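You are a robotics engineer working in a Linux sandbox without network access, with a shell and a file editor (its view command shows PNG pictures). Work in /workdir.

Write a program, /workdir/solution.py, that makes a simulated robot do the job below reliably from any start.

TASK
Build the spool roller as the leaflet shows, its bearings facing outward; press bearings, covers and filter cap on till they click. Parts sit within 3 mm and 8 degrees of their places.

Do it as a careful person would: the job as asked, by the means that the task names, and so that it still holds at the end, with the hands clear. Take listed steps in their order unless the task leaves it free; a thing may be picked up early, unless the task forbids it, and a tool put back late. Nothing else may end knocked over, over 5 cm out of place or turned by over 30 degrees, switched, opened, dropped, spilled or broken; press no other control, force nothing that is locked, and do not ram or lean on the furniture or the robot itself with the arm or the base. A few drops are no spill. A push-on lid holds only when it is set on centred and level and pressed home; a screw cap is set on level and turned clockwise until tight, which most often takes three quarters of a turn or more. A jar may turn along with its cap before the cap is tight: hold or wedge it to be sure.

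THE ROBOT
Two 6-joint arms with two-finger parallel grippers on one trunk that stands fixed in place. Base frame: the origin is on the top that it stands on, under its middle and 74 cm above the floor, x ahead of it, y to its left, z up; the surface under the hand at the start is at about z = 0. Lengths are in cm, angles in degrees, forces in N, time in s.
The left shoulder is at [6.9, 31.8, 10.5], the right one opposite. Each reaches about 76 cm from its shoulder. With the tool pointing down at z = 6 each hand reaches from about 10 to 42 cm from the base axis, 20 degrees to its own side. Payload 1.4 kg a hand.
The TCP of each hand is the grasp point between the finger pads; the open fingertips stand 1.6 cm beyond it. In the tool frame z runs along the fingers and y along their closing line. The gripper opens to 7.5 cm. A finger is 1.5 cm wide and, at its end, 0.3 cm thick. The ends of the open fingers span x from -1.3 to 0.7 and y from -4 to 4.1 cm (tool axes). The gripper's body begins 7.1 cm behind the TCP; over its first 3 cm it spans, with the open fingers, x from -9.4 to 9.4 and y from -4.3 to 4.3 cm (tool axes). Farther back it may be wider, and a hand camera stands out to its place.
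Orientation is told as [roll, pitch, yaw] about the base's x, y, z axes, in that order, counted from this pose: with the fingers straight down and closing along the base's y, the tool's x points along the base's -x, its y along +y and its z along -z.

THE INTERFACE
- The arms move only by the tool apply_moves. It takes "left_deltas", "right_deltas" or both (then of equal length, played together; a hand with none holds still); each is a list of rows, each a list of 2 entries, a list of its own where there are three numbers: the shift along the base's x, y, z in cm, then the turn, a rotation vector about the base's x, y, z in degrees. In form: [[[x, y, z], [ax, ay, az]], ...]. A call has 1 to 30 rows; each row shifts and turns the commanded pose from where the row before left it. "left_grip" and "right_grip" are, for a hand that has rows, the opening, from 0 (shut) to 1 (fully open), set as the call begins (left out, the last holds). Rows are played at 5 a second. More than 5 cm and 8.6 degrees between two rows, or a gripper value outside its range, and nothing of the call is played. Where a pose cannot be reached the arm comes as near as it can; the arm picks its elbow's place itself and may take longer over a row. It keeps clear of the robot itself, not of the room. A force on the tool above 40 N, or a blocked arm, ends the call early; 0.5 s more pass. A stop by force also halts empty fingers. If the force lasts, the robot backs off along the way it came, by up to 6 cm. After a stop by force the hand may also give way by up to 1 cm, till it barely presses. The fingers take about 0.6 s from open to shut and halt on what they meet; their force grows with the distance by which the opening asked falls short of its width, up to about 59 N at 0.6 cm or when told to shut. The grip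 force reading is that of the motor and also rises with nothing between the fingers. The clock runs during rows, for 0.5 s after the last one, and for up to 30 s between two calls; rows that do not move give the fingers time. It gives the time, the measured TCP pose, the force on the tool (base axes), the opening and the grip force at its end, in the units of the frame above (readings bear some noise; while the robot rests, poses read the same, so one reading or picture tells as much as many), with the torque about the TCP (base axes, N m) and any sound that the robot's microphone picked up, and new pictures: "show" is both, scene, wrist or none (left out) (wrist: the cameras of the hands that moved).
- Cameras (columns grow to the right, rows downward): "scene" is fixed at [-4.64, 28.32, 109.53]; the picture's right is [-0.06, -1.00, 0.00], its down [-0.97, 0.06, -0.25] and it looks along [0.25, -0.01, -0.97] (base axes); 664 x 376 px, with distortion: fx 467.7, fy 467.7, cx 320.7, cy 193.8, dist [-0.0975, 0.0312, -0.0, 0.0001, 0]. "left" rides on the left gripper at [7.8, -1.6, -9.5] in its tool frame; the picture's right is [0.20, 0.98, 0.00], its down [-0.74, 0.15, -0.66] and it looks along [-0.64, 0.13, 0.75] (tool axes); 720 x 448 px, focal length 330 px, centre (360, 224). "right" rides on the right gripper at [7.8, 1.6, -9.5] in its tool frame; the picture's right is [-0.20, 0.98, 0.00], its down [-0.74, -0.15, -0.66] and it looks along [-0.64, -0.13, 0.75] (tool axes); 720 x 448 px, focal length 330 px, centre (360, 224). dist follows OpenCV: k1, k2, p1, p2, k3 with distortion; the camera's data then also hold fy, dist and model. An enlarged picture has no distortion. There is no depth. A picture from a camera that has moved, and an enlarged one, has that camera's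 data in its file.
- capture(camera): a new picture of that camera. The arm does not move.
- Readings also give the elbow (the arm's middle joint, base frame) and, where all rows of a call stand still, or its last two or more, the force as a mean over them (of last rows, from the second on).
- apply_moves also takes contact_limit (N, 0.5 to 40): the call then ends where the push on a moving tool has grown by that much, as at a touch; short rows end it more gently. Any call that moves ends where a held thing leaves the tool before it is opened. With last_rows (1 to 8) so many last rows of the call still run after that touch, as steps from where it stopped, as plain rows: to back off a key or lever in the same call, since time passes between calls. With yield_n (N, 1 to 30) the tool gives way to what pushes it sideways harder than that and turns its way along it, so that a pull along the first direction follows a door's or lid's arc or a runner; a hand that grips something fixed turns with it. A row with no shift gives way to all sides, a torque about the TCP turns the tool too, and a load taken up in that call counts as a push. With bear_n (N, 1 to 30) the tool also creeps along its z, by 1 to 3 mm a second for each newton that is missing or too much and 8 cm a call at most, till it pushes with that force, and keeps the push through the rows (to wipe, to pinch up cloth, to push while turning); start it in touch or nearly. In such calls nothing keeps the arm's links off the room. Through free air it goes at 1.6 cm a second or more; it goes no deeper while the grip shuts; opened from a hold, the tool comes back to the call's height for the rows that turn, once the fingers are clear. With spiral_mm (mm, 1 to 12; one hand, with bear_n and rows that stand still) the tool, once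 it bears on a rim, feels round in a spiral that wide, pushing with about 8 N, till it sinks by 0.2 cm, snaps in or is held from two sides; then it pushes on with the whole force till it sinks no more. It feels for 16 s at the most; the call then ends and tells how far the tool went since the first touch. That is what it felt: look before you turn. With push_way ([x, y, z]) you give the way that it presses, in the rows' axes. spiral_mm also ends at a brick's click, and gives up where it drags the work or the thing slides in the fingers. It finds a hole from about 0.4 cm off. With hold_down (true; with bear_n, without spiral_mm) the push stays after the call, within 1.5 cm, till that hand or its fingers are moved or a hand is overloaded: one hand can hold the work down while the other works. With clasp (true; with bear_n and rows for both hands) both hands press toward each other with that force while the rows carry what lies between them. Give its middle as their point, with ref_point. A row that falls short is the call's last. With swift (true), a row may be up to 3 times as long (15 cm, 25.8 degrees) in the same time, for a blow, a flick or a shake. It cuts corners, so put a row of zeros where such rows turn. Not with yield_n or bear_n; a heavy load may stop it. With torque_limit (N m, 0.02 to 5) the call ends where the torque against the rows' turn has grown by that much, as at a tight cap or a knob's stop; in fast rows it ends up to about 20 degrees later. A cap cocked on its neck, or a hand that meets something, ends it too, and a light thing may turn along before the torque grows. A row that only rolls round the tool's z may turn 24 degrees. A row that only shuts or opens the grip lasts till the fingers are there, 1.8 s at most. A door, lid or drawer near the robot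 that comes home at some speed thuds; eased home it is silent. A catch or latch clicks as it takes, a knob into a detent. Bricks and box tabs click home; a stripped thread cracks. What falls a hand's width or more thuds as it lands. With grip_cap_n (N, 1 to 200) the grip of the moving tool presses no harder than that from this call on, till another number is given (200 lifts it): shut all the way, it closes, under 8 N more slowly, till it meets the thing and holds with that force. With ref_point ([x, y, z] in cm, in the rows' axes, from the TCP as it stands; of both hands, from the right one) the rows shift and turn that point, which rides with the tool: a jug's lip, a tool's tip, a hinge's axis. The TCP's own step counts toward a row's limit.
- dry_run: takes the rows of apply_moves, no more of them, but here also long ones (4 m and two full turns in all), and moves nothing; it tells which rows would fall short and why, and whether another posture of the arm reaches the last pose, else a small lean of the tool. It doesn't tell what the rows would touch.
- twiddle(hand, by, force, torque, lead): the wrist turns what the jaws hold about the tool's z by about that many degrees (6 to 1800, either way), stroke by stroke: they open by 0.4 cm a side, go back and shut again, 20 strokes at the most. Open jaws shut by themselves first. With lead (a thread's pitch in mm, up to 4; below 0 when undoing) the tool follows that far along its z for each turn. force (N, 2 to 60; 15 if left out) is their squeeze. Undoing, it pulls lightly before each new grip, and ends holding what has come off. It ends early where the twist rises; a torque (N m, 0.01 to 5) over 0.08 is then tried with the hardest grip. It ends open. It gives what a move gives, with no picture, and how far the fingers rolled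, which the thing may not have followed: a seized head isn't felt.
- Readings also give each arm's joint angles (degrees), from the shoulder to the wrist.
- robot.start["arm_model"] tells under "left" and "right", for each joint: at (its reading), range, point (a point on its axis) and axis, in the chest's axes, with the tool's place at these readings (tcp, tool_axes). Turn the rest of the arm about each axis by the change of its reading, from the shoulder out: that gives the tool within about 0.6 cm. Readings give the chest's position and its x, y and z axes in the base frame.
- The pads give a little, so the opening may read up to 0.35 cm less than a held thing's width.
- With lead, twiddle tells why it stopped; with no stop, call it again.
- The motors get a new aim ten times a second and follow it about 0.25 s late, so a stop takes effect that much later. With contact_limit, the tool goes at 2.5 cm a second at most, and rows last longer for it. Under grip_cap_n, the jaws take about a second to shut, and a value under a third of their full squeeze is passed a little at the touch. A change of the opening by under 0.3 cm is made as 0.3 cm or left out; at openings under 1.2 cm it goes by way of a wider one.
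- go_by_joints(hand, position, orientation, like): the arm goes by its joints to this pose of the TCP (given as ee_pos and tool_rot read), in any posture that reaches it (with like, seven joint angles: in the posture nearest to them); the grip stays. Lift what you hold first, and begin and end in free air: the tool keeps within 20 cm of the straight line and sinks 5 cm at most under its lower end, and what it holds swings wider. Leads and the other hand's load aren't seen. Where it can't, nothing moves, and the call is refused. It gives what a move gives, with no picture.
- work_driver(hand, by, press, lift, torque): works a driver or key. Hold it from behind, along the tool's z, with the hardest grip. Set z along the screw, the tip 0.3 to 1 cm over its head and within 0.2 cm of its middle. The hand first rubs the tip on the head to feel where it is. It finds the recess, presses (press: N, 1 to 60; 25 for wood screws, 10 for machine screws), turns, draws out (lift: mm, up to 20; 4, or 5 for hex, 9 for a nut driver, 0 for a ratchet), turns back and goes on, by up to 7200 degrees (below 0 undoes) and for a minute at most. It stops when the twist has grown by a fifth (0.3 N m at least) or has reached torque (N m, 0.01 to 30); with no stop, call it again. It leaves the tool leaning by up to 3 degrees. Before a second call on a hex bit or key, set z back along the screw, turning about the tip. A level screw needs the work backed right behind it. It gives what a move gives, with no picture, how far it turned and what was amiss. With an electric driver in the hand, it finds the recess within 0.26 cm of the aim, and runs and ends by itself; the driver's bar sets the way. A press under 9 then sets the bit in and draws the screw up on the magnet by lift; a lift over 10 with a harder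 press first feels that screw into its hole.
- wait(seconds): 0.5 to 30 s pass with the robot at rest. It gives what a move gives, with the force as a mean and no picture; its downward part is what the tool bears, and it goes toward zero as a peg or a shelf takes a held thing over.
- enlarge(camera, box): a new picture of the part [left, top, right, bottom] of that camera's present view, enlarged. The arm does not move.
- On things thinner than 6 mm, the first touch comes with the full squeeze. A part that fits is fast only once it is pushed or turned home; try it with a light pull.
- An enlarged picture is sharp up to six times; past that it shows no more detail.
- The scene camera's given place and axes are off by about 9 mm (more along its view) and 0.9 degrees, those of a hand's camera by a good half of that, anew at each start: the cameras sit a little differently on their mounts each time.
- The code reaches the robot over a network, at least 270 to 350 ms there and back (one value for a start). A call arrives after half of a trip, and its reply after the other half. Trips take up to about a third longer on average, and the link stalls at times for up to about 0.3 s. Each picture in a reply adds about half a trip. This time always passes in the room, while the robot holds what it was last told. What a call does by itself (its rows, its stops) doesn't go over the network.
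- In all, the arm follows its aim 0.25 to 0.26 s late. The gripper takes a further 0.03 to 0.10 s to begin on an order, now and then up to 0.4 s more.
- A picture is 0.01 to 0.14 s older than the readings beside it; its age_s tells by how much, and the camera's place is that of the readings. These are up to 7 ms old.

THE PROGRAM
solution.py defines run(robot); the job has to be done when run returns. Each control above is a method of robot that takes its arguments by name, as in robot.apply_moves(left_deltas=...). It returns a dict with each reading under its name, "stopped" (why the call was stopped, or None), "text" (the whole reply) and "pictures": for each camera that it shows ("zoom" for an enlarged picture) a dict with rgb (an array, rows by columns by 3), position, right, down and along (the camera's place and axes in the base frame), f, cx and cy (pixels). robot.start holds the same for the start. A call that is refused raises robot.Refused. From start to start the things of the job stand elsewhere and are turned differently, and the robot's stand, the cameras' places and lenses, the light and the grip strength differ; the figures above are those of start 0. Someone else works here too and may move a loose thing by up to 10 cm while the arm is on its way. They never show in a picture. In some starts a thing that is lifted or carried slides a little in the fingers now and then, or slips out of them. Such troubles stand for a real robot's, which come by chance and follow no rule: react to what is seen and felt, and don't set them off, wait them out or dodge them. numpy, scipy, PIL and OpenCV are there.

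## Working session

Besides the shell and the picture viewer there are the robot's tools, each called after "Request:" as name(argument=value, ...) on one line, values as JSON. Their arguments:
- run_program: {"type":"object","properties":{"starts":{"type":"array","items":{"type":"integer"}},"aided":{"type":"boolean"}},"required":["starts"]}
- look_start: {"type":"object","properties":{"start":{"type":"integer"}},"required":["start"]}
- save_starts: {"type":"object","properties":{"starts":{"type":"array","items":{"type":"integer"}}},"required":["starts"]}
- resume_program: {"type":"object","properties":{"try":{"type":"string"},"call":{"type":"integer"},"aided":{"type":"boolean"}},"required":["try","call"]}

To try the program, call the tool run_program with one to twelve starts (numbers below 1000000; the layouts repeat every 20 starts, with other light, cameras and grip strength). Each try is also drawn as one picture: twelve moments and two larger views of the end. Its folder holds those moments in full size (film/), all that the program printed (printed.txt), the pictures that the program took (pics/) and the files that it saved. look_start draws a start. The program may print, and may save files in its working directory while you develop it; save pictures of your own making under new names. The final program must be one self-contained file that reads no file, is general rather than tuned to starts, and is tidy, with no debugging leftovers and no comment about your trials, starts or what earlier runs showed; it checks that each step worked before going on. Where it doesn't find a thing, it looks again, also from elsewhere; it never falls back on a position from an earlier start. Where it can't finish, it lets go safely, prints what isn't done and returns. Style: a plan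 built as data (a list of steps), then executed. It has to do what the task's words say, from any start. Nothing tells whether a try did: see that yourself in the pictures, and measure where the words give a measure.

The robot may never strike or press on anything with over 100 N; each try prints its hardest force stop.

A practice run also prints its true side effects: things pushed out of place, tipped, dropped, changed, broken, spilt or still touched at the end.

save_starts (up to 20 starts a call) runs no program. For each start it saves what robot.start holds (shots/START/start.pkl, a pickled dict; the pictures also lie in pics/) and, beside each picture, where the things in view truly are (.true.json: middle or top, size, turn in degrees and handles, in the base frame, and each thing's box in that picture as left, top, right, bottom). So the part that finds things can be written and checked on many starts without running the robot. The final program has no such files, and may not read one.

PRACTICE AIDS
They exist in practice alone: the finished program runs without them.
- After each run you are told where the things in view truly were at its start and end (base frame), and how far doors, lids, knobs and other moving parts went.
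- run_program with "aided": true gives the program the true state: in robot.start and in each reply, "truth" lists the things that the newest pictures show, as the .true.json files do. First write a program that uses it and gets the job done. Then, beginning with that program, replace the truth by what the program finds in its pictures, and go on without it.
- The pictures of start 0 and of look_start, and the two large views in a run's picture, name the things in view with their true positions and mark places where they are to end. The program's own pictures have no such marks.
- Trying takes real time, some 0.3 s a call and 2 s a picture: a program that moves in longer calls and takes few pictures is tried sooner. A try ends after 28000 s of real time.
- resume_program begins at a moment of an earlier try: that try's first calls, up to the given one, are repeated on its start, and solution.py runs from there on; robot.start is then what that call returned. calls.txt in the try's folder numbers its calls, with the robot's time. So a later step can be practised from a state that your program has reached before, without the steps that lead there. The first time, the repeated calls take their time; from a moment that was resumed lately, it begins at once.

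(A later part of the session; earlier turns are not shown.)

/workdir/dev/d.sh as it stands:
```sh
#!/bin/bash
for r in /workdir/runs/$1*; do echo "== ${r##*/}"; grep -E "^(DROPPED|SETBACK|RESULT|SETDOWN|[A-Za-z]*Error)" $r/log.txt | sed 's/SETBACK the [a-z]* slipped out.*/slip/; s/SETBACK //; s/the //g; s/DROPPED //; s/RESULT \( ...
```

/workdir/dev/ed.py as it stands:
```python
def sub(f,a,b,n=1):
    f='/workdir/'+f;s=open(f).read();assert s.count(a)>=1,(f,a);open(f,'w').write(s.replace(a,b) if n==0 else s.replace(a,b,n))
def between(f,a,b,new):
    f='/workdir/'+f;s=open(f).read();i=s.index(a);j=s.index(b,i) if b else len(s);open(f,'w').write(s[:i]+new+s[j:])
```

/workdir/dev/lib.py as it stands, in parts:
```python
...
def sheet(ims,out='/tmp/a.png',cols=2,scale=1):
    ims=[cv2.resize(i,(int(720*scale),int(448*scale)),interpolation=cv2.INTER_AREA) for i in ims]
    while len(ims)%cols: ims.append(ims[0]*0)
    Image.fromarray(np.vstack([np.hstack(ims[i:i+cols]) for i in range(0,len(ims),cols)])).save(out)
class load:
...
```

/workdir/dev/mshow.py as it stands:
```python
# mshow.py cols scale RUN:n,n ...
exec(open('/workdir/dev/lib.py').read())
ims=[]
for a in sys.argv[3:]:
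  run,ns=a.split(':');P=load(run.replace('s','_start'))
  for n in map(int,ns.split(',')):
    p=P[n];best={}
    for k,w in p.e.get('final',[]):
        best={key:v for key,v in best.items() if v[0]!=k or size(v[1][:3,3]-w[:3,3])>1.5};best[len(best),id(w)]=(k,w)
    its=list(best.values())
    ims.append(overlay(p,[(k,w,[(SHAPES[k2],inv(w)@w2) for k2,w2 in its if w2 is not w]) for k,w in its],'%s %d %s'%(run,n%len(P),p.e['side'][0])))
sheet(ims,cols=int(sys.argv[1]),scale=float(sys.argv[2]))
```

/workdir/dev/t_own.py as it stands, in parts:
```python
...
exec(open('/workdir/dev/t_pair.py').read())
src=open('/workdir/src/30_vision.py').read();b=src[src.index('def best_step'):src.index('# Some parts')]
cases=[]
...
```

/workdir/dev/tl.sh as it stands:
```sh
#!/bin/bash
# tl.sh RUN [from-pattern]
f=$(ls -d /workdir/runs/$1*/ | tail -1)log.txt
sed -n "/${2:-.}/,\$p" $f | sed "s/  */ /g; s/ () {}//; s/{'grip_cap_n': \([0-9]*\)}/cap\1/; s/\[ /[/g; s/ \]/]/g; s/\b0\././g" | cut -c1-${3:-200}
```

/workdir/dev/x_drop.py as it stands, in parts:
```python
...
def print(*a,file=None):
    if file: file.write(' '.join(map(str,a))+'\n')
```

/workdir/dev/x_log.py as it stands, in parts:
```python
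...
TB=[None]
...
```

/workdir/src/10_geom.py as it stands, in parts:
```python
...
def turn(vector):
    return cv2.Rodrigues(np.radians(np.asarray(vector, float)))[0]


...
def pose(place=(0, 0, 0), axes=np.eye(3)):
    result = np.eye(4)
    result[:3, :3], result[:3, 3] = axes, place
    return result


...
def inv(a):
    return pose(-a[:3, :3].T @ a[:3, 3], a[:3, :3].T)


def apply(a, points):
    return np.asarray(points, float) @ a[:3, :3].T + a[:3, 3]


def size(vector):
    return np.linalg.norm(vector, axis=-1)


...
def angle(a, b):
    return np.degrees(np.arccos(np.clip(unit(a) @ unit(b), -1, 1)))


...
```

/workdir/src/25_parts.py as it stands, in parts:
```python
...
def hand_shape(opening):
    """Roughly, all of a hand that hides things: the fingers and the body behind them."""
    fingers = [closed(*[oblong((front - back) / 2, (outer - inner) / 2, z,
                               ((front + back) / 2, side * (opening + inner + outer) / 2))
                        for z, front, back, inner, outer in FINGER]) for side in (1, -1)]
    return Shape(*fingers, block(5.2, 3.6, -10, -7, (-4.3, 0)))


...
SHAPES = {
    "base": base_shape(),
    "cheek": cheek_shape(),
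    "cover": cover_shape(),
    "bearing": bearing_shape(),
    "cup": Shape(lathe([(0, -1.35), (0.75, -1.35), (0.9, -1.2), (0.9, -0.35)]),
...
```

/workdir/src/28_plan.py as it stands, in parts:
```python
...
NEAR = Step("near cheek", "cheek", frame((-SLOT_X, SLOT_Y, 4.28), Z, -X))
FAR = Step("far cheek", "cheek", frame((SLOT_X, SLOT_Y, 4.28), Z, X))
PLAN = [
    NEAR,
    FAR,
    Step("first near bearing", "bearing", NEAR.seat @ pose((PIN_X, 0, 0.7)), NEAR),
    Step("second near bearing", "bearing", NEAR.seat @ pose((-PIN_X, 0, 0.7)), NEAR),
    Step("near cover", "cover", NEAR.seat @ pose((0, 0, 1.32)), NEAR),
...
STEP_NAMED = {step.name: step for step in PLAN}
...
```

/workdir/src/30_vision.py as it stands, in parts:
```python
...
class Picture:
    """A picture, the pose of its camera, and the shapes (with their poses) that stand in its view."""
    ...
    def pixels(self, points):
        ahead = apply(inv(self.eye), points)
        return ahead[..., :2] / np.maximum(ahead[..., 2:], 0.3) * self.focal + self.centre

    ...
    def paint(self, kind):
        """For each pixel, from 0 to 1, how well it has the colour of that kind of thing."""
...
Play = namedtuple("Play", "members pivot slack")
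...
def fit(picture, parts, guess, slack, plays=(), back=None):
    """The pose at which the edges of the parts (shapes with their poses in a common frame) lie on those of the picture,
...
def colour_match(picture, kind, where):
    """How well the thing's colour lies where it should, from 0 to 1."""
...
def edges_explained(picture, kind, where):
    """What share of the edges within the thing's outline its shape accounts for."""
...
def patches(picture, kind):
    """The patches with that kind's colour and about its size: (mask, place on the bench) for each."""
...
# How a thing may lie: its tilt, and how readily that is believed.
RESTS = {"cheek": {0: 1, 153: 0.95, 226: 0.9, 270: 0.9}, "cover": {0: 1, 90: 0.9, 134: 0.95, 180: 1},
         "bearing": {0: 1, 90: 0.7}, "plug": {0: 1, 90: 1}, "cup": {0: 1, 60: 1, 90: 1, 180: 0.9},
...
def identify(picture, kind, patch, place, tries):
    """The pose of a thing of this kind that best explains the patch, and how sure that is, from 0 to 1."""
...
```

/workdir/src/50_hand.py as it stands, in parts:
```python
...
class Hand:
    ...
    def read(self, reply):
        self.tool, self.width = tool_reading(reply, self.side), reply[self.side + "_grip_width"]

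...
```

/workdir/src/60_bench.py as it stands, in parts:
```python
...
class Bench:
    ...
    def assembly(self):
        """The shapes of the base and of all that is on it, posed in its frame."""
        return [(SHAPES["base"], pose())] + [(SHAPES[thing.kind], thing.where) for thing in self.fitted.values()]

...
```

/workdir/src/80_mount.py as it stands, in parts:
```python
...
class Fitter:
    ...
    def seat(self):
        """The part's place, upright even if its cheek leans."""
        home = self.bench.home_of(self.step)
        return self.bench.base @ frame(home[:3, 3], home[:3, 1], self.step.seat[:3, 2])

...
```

```bash
cd /workdir; cat > dev/t_rock.py <<'E'
exec(open('/workdir/dev/lib.py').read())
import re,os
rows=[]
for run in sorted(glob.glob('/workdir/runs/02[456]_*')):
    run=os.path.basename(run);L=open(f'/workdir/runs/{run}/log.txt').read().split('\n');pics=[]
    for i,l in enumerate(L):
        m=re.match(r'===== CHECKPOINT \d+ press (.*bearing)',l)
        if m:
            ps=[int(x.split()[1]) for x in L[i:i+16] if x.startswith('  pic')][:2]
            if len(ps)==2: pics.append((m.group(1),ps[1]))
    if not pics: continue
    P=load(run)
    for name,n in pics:
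        p=P[n];F=[f for f in p.e['fits'] if f[0][0][0]=='base'];f=max(F,key=lambda f:f[3]);st=STEP_NAMED[name]
        T=p.e['truth'];B=[t for t in T if t['name']=='roller base']
        if not B: continue
        B=B[0];TB=pose(np.array(B['centre'])*[1,1,0],turn((B['yaw']+90)*Z))
        tb=min([apply(inv(TB),t['centre']) for t in T if t['name'].endswith('bearing')],key=lambda c:size(c-st.seat[:3,3]))
        if size(tb-st.seat[:3,3])>1.5: continue
        rows.append((run,name,P.L[n],f,tb))
pickle.dump(rows,open('/tmp/rock.pkl','wb'))
for run,name,e,f,tb in rows: print(run[2:3]+run[-2:],name[0]+name.split()[1][0],'%.1f %.2f'%(tb[2],f[0][-1][1][2,3]-tb[2]),end=' | ')
E
python3 dev/t_rock.py
```

```text
421 fn 4.1 0.27 | 421 sn 4.1 0.17 | 421 ff 4.1 0.16 | 421 sf 4.1 0.29 | 424 fn 4.1 -0.21 | 424 sn 4.1 0.03 | 424 ff 4.1 0.37 | 424 sf 4.1 -0.06 | 427 fn 4.1 -0.11 | 427 sn 4.1 0.16 | 427 ff 4.1 0.27 | 427 sf 4.1 -0.00 | 432 fn 4.1 -0.09 | 432 sn 4.1 -0.01 | 432 ff 4.1 0.10 | 432 sf 4.1 0.10 | 435 fn 4.1 -0.02 | 435 sn 4.1 0.02 | 435 ff 4.1 -0.01 | 435 sf 4.1 0.17 | 436 fn 4.1 0.07 | 436 sn 4.1 -0.16 | 436 ff 4.1 0.09 | 436 sf 4.1 0.06 | 439 fn 4.1 0.02 | 439 sn 4.1 0.14 | 439 ff 4.1 0.10 | 439 sf 4.1 -0.14 | 522 fn 4.1 0.30 | 522 sn 4.1 0.33 | 522 ff 4.1 0.07 | 522 sf 4.1 0.19 | 526 fn 4.1 -0.09 | 526 sn 4.1 0.13 | 526 ff 4.1 0.28 | 526 sf 4.1 -0.01 | 529 fn 4.1 -0.12 | 529 ff 4.1 0.04 | 529 sf 4.1 -0.19 | 631 fn 4.1 0.55 | 631 fn 4.1 0.48 | 633 fn 4.2 -0.18 | 633 sn 4.1 0.26 | 633 ff 4.1 0.08 | 633 sf 4.1 0.17 | 634 fn 4.1 0.00 | 634 sn 4.1 0.09 | 634 ff 4.1 0.17 | 638 fn 4.1 0.03 | 638 sn 4.1 0.03 | 638 sf 4.1 0.05 | 
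```

```bash
cd /workdir; cat > /tmp/t.py <<'E'
exec(open('/workdir/dev/lib.py').read())
rows=pickle.load(open('/tmp/rock.pkl','rb'));R=[]
for run,name,e,f,tb in rows:
    e=dict(e);e['rgb']=cv2.imdecode(e['png'],1);p=Picture(e,e['eye'],e['tint'],[(hand_shape(round(e['width'],1)),e['tool'])])
    steps=[s for s in PLAN][:len(f[0])-1];car=[None]+[(s.cheek or s).name for s in steps]
    cur={NEAR.name:f[0][1][1],FAR.name:f[0][2][1]}
    parts=[(SHAPES[n],(STEP_NAMED[c].seat@inv(cur[c]) if c else pose())@at) for (n,at),c in zip(f[0],car)]
    r=[f[0][-1][1][:3,3]-tb]
    for sl in ((0,.03,.12,3,3,.3),(0,.03,.06,1.5,3,.3),(0,.03,.06,.8,3,.3)):
        plays=[Play([k for k,c in enumerate(car) if c==ch.name],apply(ch.seat,(0,-2.6,0)),sl) for ch in (NEAR,FAR)]
        o=fit(p,parts,f[1],(.3,2),plays);r.append(np.r_[o.parts[-1][1][:3,3]-tb])
    R.append(r)
R=np.array(R);print(R.mean(0),R.std(0),abs(R).max(0),sep='\n');tb=np.array([r[4] for r in rows]);print(abs(tb[:,0]).min(),abs(tb[:,0]).max(),np.sort(abs(tb[:,1]-2.85))[[0,-1]])
E
python3 /tmp/t.py
```

```text
[[-0.01  0.04  0.09]
 [-0.    0.01  0.07]
 [ 0.    0.    0.07]
 [ 0.    0.    0.07]]
[[0.12 0.11 0.16]
 [0.12 0.07 0.13]
 [0.12 0.04 0.07]
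 [0.12 0.03 0.06]]
[[0.28 0.44 0.55]
 [0.28 0.22 0.49]
 [0.28 0.11 0.24]
 [0.27 0.11 0.22]]
3.599999999999998 4.100000000000001 [4.38 4.55]
```

```bash
cd /workdir; cat > /tmp/e.py <<'E'
exec(open('dev/ed.py').read())
between('src/60_bench.py','        carriers = [None] +','        in_view = (picture.silh','''        parts, plays = self.assembly(), []
        carriers = [None] + [(STEP_NAMED[name].cheek or STEP_NAMED[name]).name for name in self.fitted]
        for cheek in (NEAR, FAR):
            if cheek.name in self.fitted:
                members = [k for k, name in enumerate(carriers) if name == cheek.name]
                plays.append(Play(members, apply(cheek.seat, (0, -2.6, 0)), (0, 0.03, 0.08, 1.5, 3, 0.3)))
                for k in members:
                    parts[k] = (parts[k][0], cheek.seat @ inv(self.fitted[cheek.name].where) @ parts[k][1])
        base, match, parts = fit(picture, parts, guess, slack, plays)
''')
E
cat dev/ed.py; python3 /tmp/e.py; sed -n '/def fit_assembly/,/def base_guesses/p' src/60_bench.py; dev/tl.sh 026_start30 "DROPPED" 150 | grep -E "pic|ident|DROP|locate" | head -30
```

```text
def sub(f,a,b,n=1):
    f='/workdir/'+f;s=open(f).read();assert s.count(a)>=1,(f,a);open(f,'w').write(s.replace(a,b) if n==0 else s.replace(a,b,n))
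def between(f,a,b,new):
    f='/workdir/'+f;s=open(f).read();i=s.index(a);j=s.index(b,i) if b else len(s);open(f,'w').write(s[:i]+new+s[j:])
    def fit_assembly(self, picture, guess, slack):
        """Fits the base with all that is on it. The cheeks may lean and rock in their slots."""
        parts, plays = self.assembly(), []
        carriers = [None] + [(STEP_NAMED[name].cheek or STEP_NAMED[name]).name for name in self.fitted]
        for cheek in (NEAR, FAR):
            if cheek.name in self.fitted:
                members = [k for k, name in enumerate(carriers) if name == cheek.name]
                plays.append(Play(members, apply(cheek.seat, (0, -2.6, 0)), (0, 0.03, 0.08, 1.5, 3, 0.3)))
                for k in members:
                    parts[k] = (parts[k][0], cheek.seat @ inv(self.fitted[cheek.name].where) @ parts[k][1])
        base, match, parts = fit(picture, parts, guess, slack, plays)
        in_view = (picture.silhouette(SHAPES["base"], base) * picture.open_view()).sum() > (picture.focal / 4.5) ** 2
        return Fitting(base, match * (in_view and angle(base[:3, 2], Z) < 12 and abs(base[2, 3]) < 4), parts)

    def base_guesses(self, picture):
DROPPED [([13.9, -7.2, 2.5], 90, -98.0)]
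 pic 24 right f 330
 identify bearing sure .73 at [24.44 -6.84 1.8] tilt 1
 identify bearing sure .75 at [24.41 -1.08 1.78] tilt 1
 pic 25 left f 330
 identify cheek sure .77 at [35.63 40.31 1.66] tilt 8
 identify cup sure .33 at [46.36 23. 1.29] tilt 2
 identify plug sure .77 at [38.33 23.75 1.34] tilt 8
 pic 26 left f 330
 identify cheek sure .83 at [35.14 40.43 1.6] tilt 6
 identify cup sure .68 at [37.35 50.09 1.97] tilt 2
 identify cup sure .25 at [46.57 45.5 1.79] tilt 86
 identify plug sure .69 at [37.77 23.96 1.46] tilt 0
 pic 27 left f 1005
 identify cheek sure .58 at [35.07 40.46 1.74] tilt 7
 locate cheek sure .58 at [35.07 40.46 1.75] tilt 7 moved [-.07 .02 .14 -.58 .68 -.23]
 pic 28 left f 453
 pic 29 left f 511
 pic 30 left f 491
 pic 31 left f 492
 locate cheek sure .41 at [35.14 40.1 5.69] tilt 8 moved [. -.02 .03 -.11 .69 -.14]
 locate cheek sure .40 at [35.15 40.09 5.65] tilt 8 moved [.01 -.03 -.01 .11 .12 -.08]
 locate cheek sure .40 at [35.13 40.12 5.71] tilt 7 moved [-.01 -. .05 .56 .54 .06]
 locate cheek sure .40 at [35.13 40.11 5.7] tilt 7 moved [-.02 .09 .1 15.37 2.89 -.51]
 locate cheek sure .40 at [35.13 40.12 5.71] tilt 7 moved [. -.08 -.03 -14.22 -1.79 .63]
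 locate cheek sure .40 at [35.13 40.12 5.7] tilt 7 moved [-.04 .24 .12 35.09 5.93 -1.24]
 locate cheek sure .06 at [35.18 40.19 5.98] tilt 31 moved [.06 -.09 .12 3.24 1.74 -1.96]
 pic 32 left f 492
 locate cheek sure .55 at [13.97 10.38 7.42] tilt 28 moved [-. . -. -.19 .1 .12]
 locate cheek sure .58 at [13.98 10.36 7.38] tilt 29 moved [.01 -.01 -.04 -.85 -.06 -.03]
```

```bash
cd /workdir; cat > dev/seen.py <<'E'
# seen.py RUN x y z FROMPIC : pictures that show that true place
exec(open('/workdir/dev/lib.py').read())
P=load(sys.argv[1].replace('s','_start'));at=np.array(sys.argv[2:5],float)
for n in range(int(sys.argv[5]),len(P)):
    e=P.L[n];a=apply(inv(e['eye']),at);px=a[:2]/a[2]*e['f']+[e['cx'],e['cy']]
    if a[2]>0 and (px>10).all() and (px<[710,438]).all(): print(n,e['side'][0],'f%.0f'%e['f'],px.round(),'d%.0f'%size(a),end=' | ')
print()
E
python3 dev/seen.py 026s30 13.9 -7.2 2 24; grep -n DROPPED runs/026_start34/log.txt | tail -1; grep -A3 DROPPED runs/026_start34/log.txt | tail -1;  awk '/DROPPED/{d=1} d&&/  pic/{p=$2;d=0} END{print p}' runs/026_start34/log.txt
```

```text
25 l f330 [ 15. 360.] d60 | 32 l f492 [621. 169.] d29 | 34 l f366 [514. 134.] d29 | 36 l f487 [497. 178.] d29 | 38 l f613 [593. 200.] d29 | 40 l f620 [598. 197.] d29 | 43 l f357 [303.  20.] d28 | 45 l f392 [295.  33.] d26 | 47 l f374 [288.  41.] d24 | 49 l f375 [290.  45.] d24 | 51 l f490 [264.  20.] d24 | 52 l f330 [221. 331.] d42 | 54 l f330 [196. 356.] d40 | 55 l f330 [193. 361.] d40 | 56 l f330 [187. 378.] d39 | 57 l f330 [204. 339.] d41 | 59 r f330 [554.  47.] d25 | 61 r f330 [376. 113.] d20 | 62 r f615 [428. 212.] d20 | 67 r f330 [338.  94.] d23 | 68 l f330 [221. 260.] d36 | 76 l f330 [275. 379.] d57 | 78 r f330 [474. 320.] d41 | 79 r f330 [341.  87.] d22 | 80 l f330 [258. 277.] d37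 | 81 r f330 [388. 168.] d21 | 82 r f674 [386. 222.] d21 | 90 l f330 [278. 380.] d57 | 92 r f330 [497. 312.] d41 | 
1779:DROPPED [([36.7, 27.1, 1.1], 90, 79.0)]
===== CHECKPOINT 902 begin second far bearing
364
```

```bash
cd /workdir; python3 dev/seen.py 026s34 36.7 27.1 1 364; dev/tl.sh 026_start30 "pic 59" 150 | grep -E "pic|cheek" | head -24; python3 dev/mshow.py 2 .9 026s30:61,62,81,82
```

```text
364 l f330 [355. 110.] d21 | 369 l f330 [112. 210.] d36 | 370 l f330 [273. 219.] d31 | 371 l f330 [459. 264.] d35 | 372 r f330 [340. 375.] d53 | 376 l f330 [211.  89.] d26 | 377 l f330 [470. 160.] d27 | 378 r f330 [632. 291.] d46 | 381 l f330 [530. 193.] d31 | 382 l f330 [155.  76.] d27 | 383 l f330 [187. 172.] d26 | 384 r f330 [332. 425.] d73 | 385 r f330 [392. 375.] d53 | 389 l f330 [243. 152.] d27 | 390 l f330 [475. 155.] d27 | 391 r f330 [652. 278.] d46 | 394 l f330 [516. 204.] d31 | 395 l f330 [156.  79.] d27 | 396 r f330 [386. 423.] d73 | 
 pic 59 right f 330
 identify cheek sure .28 at [14.79 -6.76 2.27] tilt 99
 pic 60 right f 330
 identify cheek sure .37 at [14.64 -7.61 3.48] tilt 113
 pic 61 right f 330
 identify cheek sure .32 at [14.38 -9.07 3.45] tilt 112
 pic 62 right f 615
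 identify cheek sure .31 at [14.26 -9.42 3.84] tilt 111
 locate cheek sure .33 at [14.26 -9.43 3.85] tilt 111 moved [-.13 -.36 .41 .94 .39 .1]
 pic 63 left f 330
 pic 64 left f 330
 pic 65 left f 330
 pic 66 left f 330
 pic 67 right f 330
 identify cheek sure .28 at [15.68 -7.61 1.55] tilt 108
 pic 68 left f 330
 identify cheek sure .38 at [13.72 -9.54 1.62] tilt 82
 pic 69 left f 330
 pic 70 left f 330
 pic 71 left f 330
 pic 72 left f 330
 pic 73 right f 330
 pic 74 right f 330
 pic 75 right f 330
```

View /tmp/a.png

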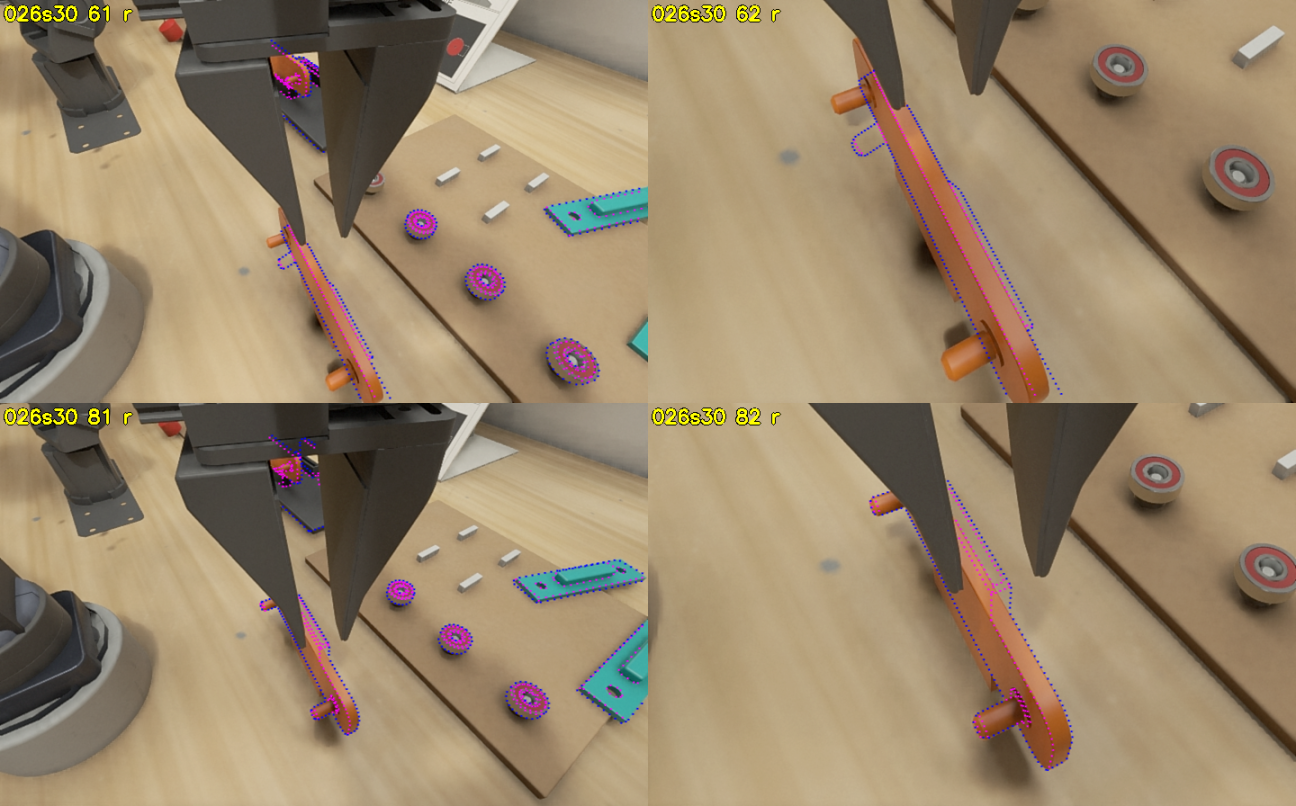

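```bash
cd /workdir; python3 - <<'E'
exec(open('dev/ed.py').read())
sub('src/30_vision.py','{0: 1, 153: 0.95,','{0: 1, 90: 0.9, 153: 0.95,')
exec(open('/workdir/dev/lib.py').read())
P=load('026_start30')
for n in (61,62,81,82):
    p=P[n];print(n,[(round(s,2),w[:3,3]) for w,s in [identify(p,'cheek',m,at,1) for m,at in patches(p,'cheek')]])
P=load('026_start34');ims=[]
for n in (364,370,376,377,381,382,383,389):
    p=P[n];x,y=p.pixels(np.array([36.7,27.1,1.])).astype(int);im=np.pad(p.rgb.astype(np.uint8),((80,80),(100,100),(0,0)))[y+24:y+136,x+10:x+190]
    ims.append(cv2.resize(im[::-1,::-1],(720,448),interpolation=cv2.INTER_CUBIC))
    print(n,[(round(s,2),w[:3,3]) for w,s in [identify(p,'bearing',m,at,1) for m,at in patches(p,'bearing') if size(at[:2]-[36.7,27.1])<4]])
sheet(ims,cols=4,scale=.45)
E
```

```text
61 [(np.float64(0.66), array([14.53, -7.54,  3.28])), (np.float64(0.37), array([27.6 , 21.73,  2.  ]))]
62 [(np.float64(0.61), array([14.57, -7.51,  3.12]))]
81 [(np.float64(0.62), array([14.61, -7.39,  3.02])), (np.float64(0.31), array([27.62, 22.23,  2.11]))]
82 [(np.float64(0.58), array([14.59, -7.42,  3.04]))]
364 []
370 []
376 []
377 []
381 []
382 []
383 []
389 []
```

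View /tmp/a.png

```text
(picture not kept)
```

```bash
cd /workdir; cat > /tmp/t.py <<'E'
exec(open('/workdir/dev/lib.py').read())
P=load('026_start34')
for n in (364,370,376,377,381,382,383,389):
    p=P[n];q=copy(p);q.kept=dict(p.kept);q.kept['bearing']=p.paint('base');out=[]
    for m,at in patches(q,'bearing'):
        w,s=identify(p,'bearing',m,at,1);near=size(at[:2]-[36.7,27.1])<3
        if near or s>.2: out.append('%s %.2f tilt %.0f col %.2f ee %.2f at %s'%('*'*int(near),s,angle(w[:3,2],Z),colour_match(p,'bearing',w),edges_explained(p,'bearing',w),w[:3,3].round()))
    x,y=p.pixels(np.array([36.7,27.1,1.])).astype(int);c=p.paint('bearing')[y-30:y+30,x-30:x+30]
    print(n,len(patches(q,'bearing')),(c>.25).sum(),(c>.05).sum(),out)
E
python3 /tmp/t.py; grep -n "bearing" src/25_parts.py src/45_grasps.py
```

```text
364 11 14 21 [' 0.49 tilt 79 col 1.00 ee 0.83 at [32. 36.  2.]', '* 0.28 tilt 78 col 1.00 ee 0.77 at [36. 28.  2.]', ' 0.63 tilt 43 col 1.00 ee 0.67 at [38. 47.  2.]', ' 0.72 tilt 40 col 1.00 ee 0.83 at [49. 15.  2.]', ' 0.58 tilt 43 col 1.00 ee 0.87 at [50. 42.  2.]', ' 0.51 tilt 38 col 1.00 ee 1.00 at [63. 29.  2.]', ' 0.74 tilt 23 col 1.00 ee 0.85 at [67. 10.  2.]', ' 0.50 tilt 25 col 1.00 ee 0.70 at [51. 20.  2.]', ' 0.73 tilt 29 col 1.00 ee 0.75 at [61. 13.  2.]']
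370 10 6 13 [' 0.53 tilt 62 col 1.00 ee 0.85 at [27. 24.  2.]', ' 0.67 tilt 50 col 1.00 ee 0.75 at [28. 46.  1.]', ' 0.49 tilt 44 col 1.00 ee 0.53 at [28. 50.  2.]', '* 0.33 tilt 89 col 1.00 ee 0.73 at [36. 28.  1.]', ' 0.76 tilt 34 col 1.00 ee 0.82 at [47. 17.  1.]', ' 0.55 tilt 43 col 1.00 ee 0.74 at [37. 51.  2.]', ' 0.91 tilt 29 col 1.00 ee 0.92 at [52. 17.  1.]', ' 0.92 tilt 33 col 1.00 ee 1.00 at [48. 38.  2.]', ' 0.31 tilt 83 col 1.00 ee 0.89 at [28. 35.  2.]']
376 20 20 25 [' 0.61 tilt 73 col 1.00 ee 0.94 at [32. 28.  1.]', '* 0.33 tilt 65 col 1.00 ee 0.62 at [35. 28.  2.]', ' 0.34 tilt 123 col 1.00 ee 0.63 at [28. 47.  2.]', ' 0.34 tilt 51 col 1.00 ee 0.62 at [29. 51.  2.]', ' 0.65 tilt 43 col 1.00 ee 0.86 at [48. 24.  1.]', ' 0.26 tilt 95 col 1.00 ee 0.61 at [50. 16.  2.]', ' 0.27 tilt 109 col 1.00 ee 0.65 at [38. 46.  2.]', ' 0.63 tilt 50 col 1.00 ee 0.67 at [37. 50.  1.]', ' 0.72 tilt 24 col 1.00 ee 0.80 at [39. 74.  2.]', ' 0.79 tilt 25 col 1.00 ee 0.91 at [69. 32.  2.]', ' 0.54 tilt 74 col 1.00 ee 0.91 at [32. 29.  1.]', ' 0.65 tilt 42 col 1.00 ee 0.73 at [48. 21.  3.]', ' 0.70 tilt 29 col 1.00 ee 0.77 at [64. 14.  0.]', ' 0.83 tilt 42 col 1.00 ee 0.95 at [50. 45. -0.]', ' 0.77 tilt 45 col 1.00 ee 0.88 at [56. 47.  2.]', ' 0.41 tilt 85 col 1.00 ee 0.87 at [64. 32.  2.]']
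377 11 0 0 [' 0.68 tilt 55 col 1.00 ee 0.68 at [31.  6.  1.]', ' 0.70 tilt 47 col 1.00 ee 0.72 at [31.  1.  2.]', '* 0.25 tilt 85 col 1.00 ee 0.68 at [36. 27.  1.]', ' 0.60 tilt 55 col 1.00 ee 0.63 at [37.  6.  1.]', ' 0.62 tilt 47 col 1.00 ee 0.72 at [36.  1.  2.]', ' 0.74 tilt 38 col 1.00 ee 0.80 at [50. 38.  1.]', ' 0.74 tilt 38 col 1.00 ee 0.81 at [50. 38.  1.]', ' 0.87 tilt 39 col 1.00 ee 0.96 at [61. 36.  3.]']
381 4 0 2 [' 0.54 tilt 40 col 1.00 ee 0.75 at [48. 25.  1.]', '* 0.29 tilt 77 col 1.00 ee 0.61 at [35. 28.  1.]', ' 0.60 tilt 87 col 1.00 ee 0.98 at [25. 31.  2.]']
382 7 2 6 [' 0.56 tilt 74 col 1.00 ee 0.84 at [33. 26.  1.]', '* 0.03 tilt 90 col 0.06 ee 0.86 at [36. 28.  1.]', ' 0.53 tilt 42 col 1.00 ee 0.83 at [49. 39.  2.]', ' 0.89 tilt 37 col 1.00 ee 0.97 at [38. 47.  2.]', ' 0.93 tilt 33 col 1.00 ee 1.00 at [37. 51.  2.]', ' 0.78 tilt 26 col 1.00 ee 0.93 at [38. 59.  1.]']
383 7 34 53 [' 0.43 tilt 75 col 1.00 ee 0.77 at [26. 34.  2.]', '* 0.25 tilt 95 col 1.00 ee 0.55 at [36. 28.  2.]', ' 0.78 tilt 32 col 1.00 ee 0.81 at [47. 28.  3.]', ' 0.64 tilt 69 col 1.00 ee 0.96 at [28. 34.  2.]', ' 0.73 tilt 38 col 1.00 ee 0.94 at [38. 47.  2.]']
389 11 8 11 [' 0.39 tilt 106 col 1.00 ee 0.68 at [28. 46.  2.]', ' 0.40 tilt 56 col 1.00 ee 0.50 at [28. 50.  2.]', '* 0.27 tilt 83 col 1.00 ee 0.59 at [37. 28.  2.]', ' 0.52 tilt 64 col 1.00 ee 0.65 at [37. 47.  1.]', ' 0.55 tilt 57 col 1.00 ee 0.68 at [37. 50.  1.]', ' 0.65 tilt 43 col 1.00 ee 1.00 at [49. 21.  2.]', ' 0.92 tilt 40 col 1.00 ee 0.97 at [51. 47.  0.]', ' 0.74 tilt 29 col 1.00 ee 0.81 at [59. 12.  2.]', ' 0.36 tilt 68 col 1.00 ee 0.76 at [32. 22.  2.]', ' 0.88 tilt 40 col 1.00 ee 0.97 at [48. 18.  3.]', ' 0.75 tilt 36 col 1.00 ee 0.80 at [52. 18.  2.]']
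src/25_parts.py:39:def bearing_shape():
src/25_parts.py:73:    "bearing": bearing_shape(),
src/45_grasps.py:41:    "bearing": (grasps_at("mount", (0.6, 0, 0), -X, Z, 0.7, 1.9, yaws=ALL_ROUND)
```

```bash
cd /workdir; sed -n 1,62p src/45_grasps.py; dev/d.sh 026_start37; dev/tl.sh 026_start37 "DROPPED" 150 | grep -E "(ident|locate).* cheek|CHECKP" | tail -12
```

```text
# ---------------------------------------------------------------- grasps and hand-overs

# `tool` is the hand's pose in the part's frame, `width` what the fingers then span, `gap` their opening on the way.
Grasp = namedtuple("Grasp", "name tool width gap cost")


def grasps_at(name, tip, along, closing, width, gap, cost=0.0, rolls=(0, 180), yaws=(0,), leans=(0,)):
    """Grasps with the finger ends at `tip`: rolled about the hand's z, leant about its y, yawed about the part's z."""
    return [Grasp(name, spin(yaw * Z) @ frame(tip, closing, along) @ spin(roll * Z)
                  @ pose((0.005 * lean, 0, -0.007 * abs(lean)), turn(lean * Y)) @ pose(-TIP),
                  width, gap, cost + abs(lean) / 4) for lean in leans for yaw in yaws for roll in rolls]


def round_grasps(top, bottom, side):
    """Each argument is the height of the finger ends on the part's axis, and the part's width there."""
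    grasps = (grasps_at("mount", top[0] * Z, -Z, Y, top[1], top[1] + 1.4, rolls=ALL_ROUND, leans=LEANS)
              + grasps_at("bottom", bottom[0] * Z, Z, Y, bottom[1], bottom[1] + 1.4, rolls=ALL_ROUND, leans=LEANS))
    for along in (turn(lean * Y) @ -X for lean in (0, -30, 30)):
        grasps += grasps_at("side", side[0] * Z + 0.6 * along, along, Y, side[1], side[1] + 1.4, yaws=ALL_ROUND)
    return grasps


LEANS = (0, -25, 25)
ALL_ROUND = range(0, 360, 30)
GRASPS = {
    "cheek": (grasps_at("mount", (0, -0.6, 0), -Y, Z, 0.6, 2.4)
              + grasps_at("edges", (0, -0.85, -0.18), -Z, Y, 4.9, 6.1, leans=LEANS)
              + grasps_at("back", (0, -0.85, 0.25), Z, Y, 4.9, 6.1)
              + grasps_at("tab", (0, -1.9, 0), Y, Z, 0.6, 2.0, cost=6)
              + [grasp for end in (-1, 1) for grasp in
                 grasps_at("pin", (end * PIN_X, 0, 0.58), -Z, X, 0.72, 2.4, cost=15)
                 + grasps_at("wing", (end * 3.9, -0.1, 0.25), Z, Y, 3.4, 4.6, cost=6)
                 + grasps_at("corner", (end * 3.2, -1.0, 0), (-end, 1, 0), Z, 0.6, 2.4)]),
    "cover": (grasps_at("mount", (0, -0.4, 0.42), -Y, Z, 1.3, 2.6, yaws=(0, 180))
              + grasps_at("rib", (2.0, 0, 0.4), -Z, Y, 1.2, 2.4, yaws=(0, 180), leans=LEANS)
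              + grasps_at("edges", (3.8, 0, -0.14), -Z, Y, 2.8, 4.2, cost=4, yaws=(0, 180), leans=LEANS)
              + grasps_at("back", (3.3, 0, 0.3), Z, Y, 2.8, 4.2, yaws=(0, 180))
              + grasps_at("end", (3.4, 0, 0), -X, Z, 0.47, 2.2, yaws=(0, 180))
              + [grasp for end in (-1, 1) for grasp in
                 grasps_at("wing", (end * 4.2, 0, 0), -Y, Z, 0.47, 1.6, cost=6, yaws=(0, 180))]),
    "bearing": (grasps_at("mount", (0.6, 0, 0), -X, Z, 0.7, 1.9, yaws=ALL_ROUND)
                + grasps_at("lying", -0.27 * Z, -Z, Y, 2.2, 3.6, rolls=ALL_ROUND)
                + grasps_at("lying", 0.27 * Z, Z, Y, 2.2, 3.6, rolls=ALL_ROUND)),
    "cup": round_grasps((-0.05, 2.8), (-0.55, 1.8), (0.2, 2.8)),
    "plug": round_grasps((0.5, 2.0), (-0.5, 2.0), (0, 2.0)),
    "cap": round_grasps((-0.3, 3.1), (-0.2, 3.1), (-0.2, 3.1)),
}
BACK_OFF = 4.5       # a hand comes in straight from this far
MEETING_SPOT, MEETING_LOW, MEETING_HIGH = (16, 2), np.array([11, -10, 6.5]), np.array([36, 16, 24])


def backed(tool, distance):
    return tool @ pose(-distance * Z)


def hands_fit(giving, taking):
    """The least gap between the hands while one comes in and shuts, and then the other opens and leaves."""
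    return min(gap_between(carried(holder.tool, hand_balls(holder.width)),
                           carried(backed(mover.tool, distance), hand_balls(opening)))
               for holder, mover in ((giving, taking), (taking, giving))
               for distance, opening in [(0, mover.width)] + [(far, mover.gap) for far in (0, 0.6, 1.5, BACK_OFF)])

== 026_start37
34.1 3.9 2.6 0 -53.0|OK near cheek
47.4 8.0 1.3 6 97.0|13x cheek could not be gripped as it lay|RESULT far cheek False|
 identify cheek sure .83 at [48.73 2.51 .66] tilt 3
 identify cheek sure .66 at [48.64 2.42 .82] tilt 3
 locate cheek sure .66 at [48.65 2.43 .81] tilt 3 moved [-.08 -.09 .15 -.59 .19 -.26]
===== CHECKPOINT 418 begin far cheek
 identify cheek sure .75 at [49.48 4.12 1.71] tilt 5
 identify cheek sure .76 at [46.36 2.86 1.55] tilt 9
 identify cheek sure .80 at [46.86 3.14 1.78] tilt 9
 identify cheek sure .57 at [47.6 -.37 1.95] tilt 7
 identify cheek sure .55 at [44.63 .33 2.01] tilt 8
 identify cheek sure .79 at [48.54 2.23 .75] tilt 4
 identify cheek sure .58 at [48.51 2.21 .78] tilt 4
 locate cheek sure .57 at [48.5 2.21 .79] tilt 5 moved [-.04 -.02 .04 -.78 .1 -.64]
```

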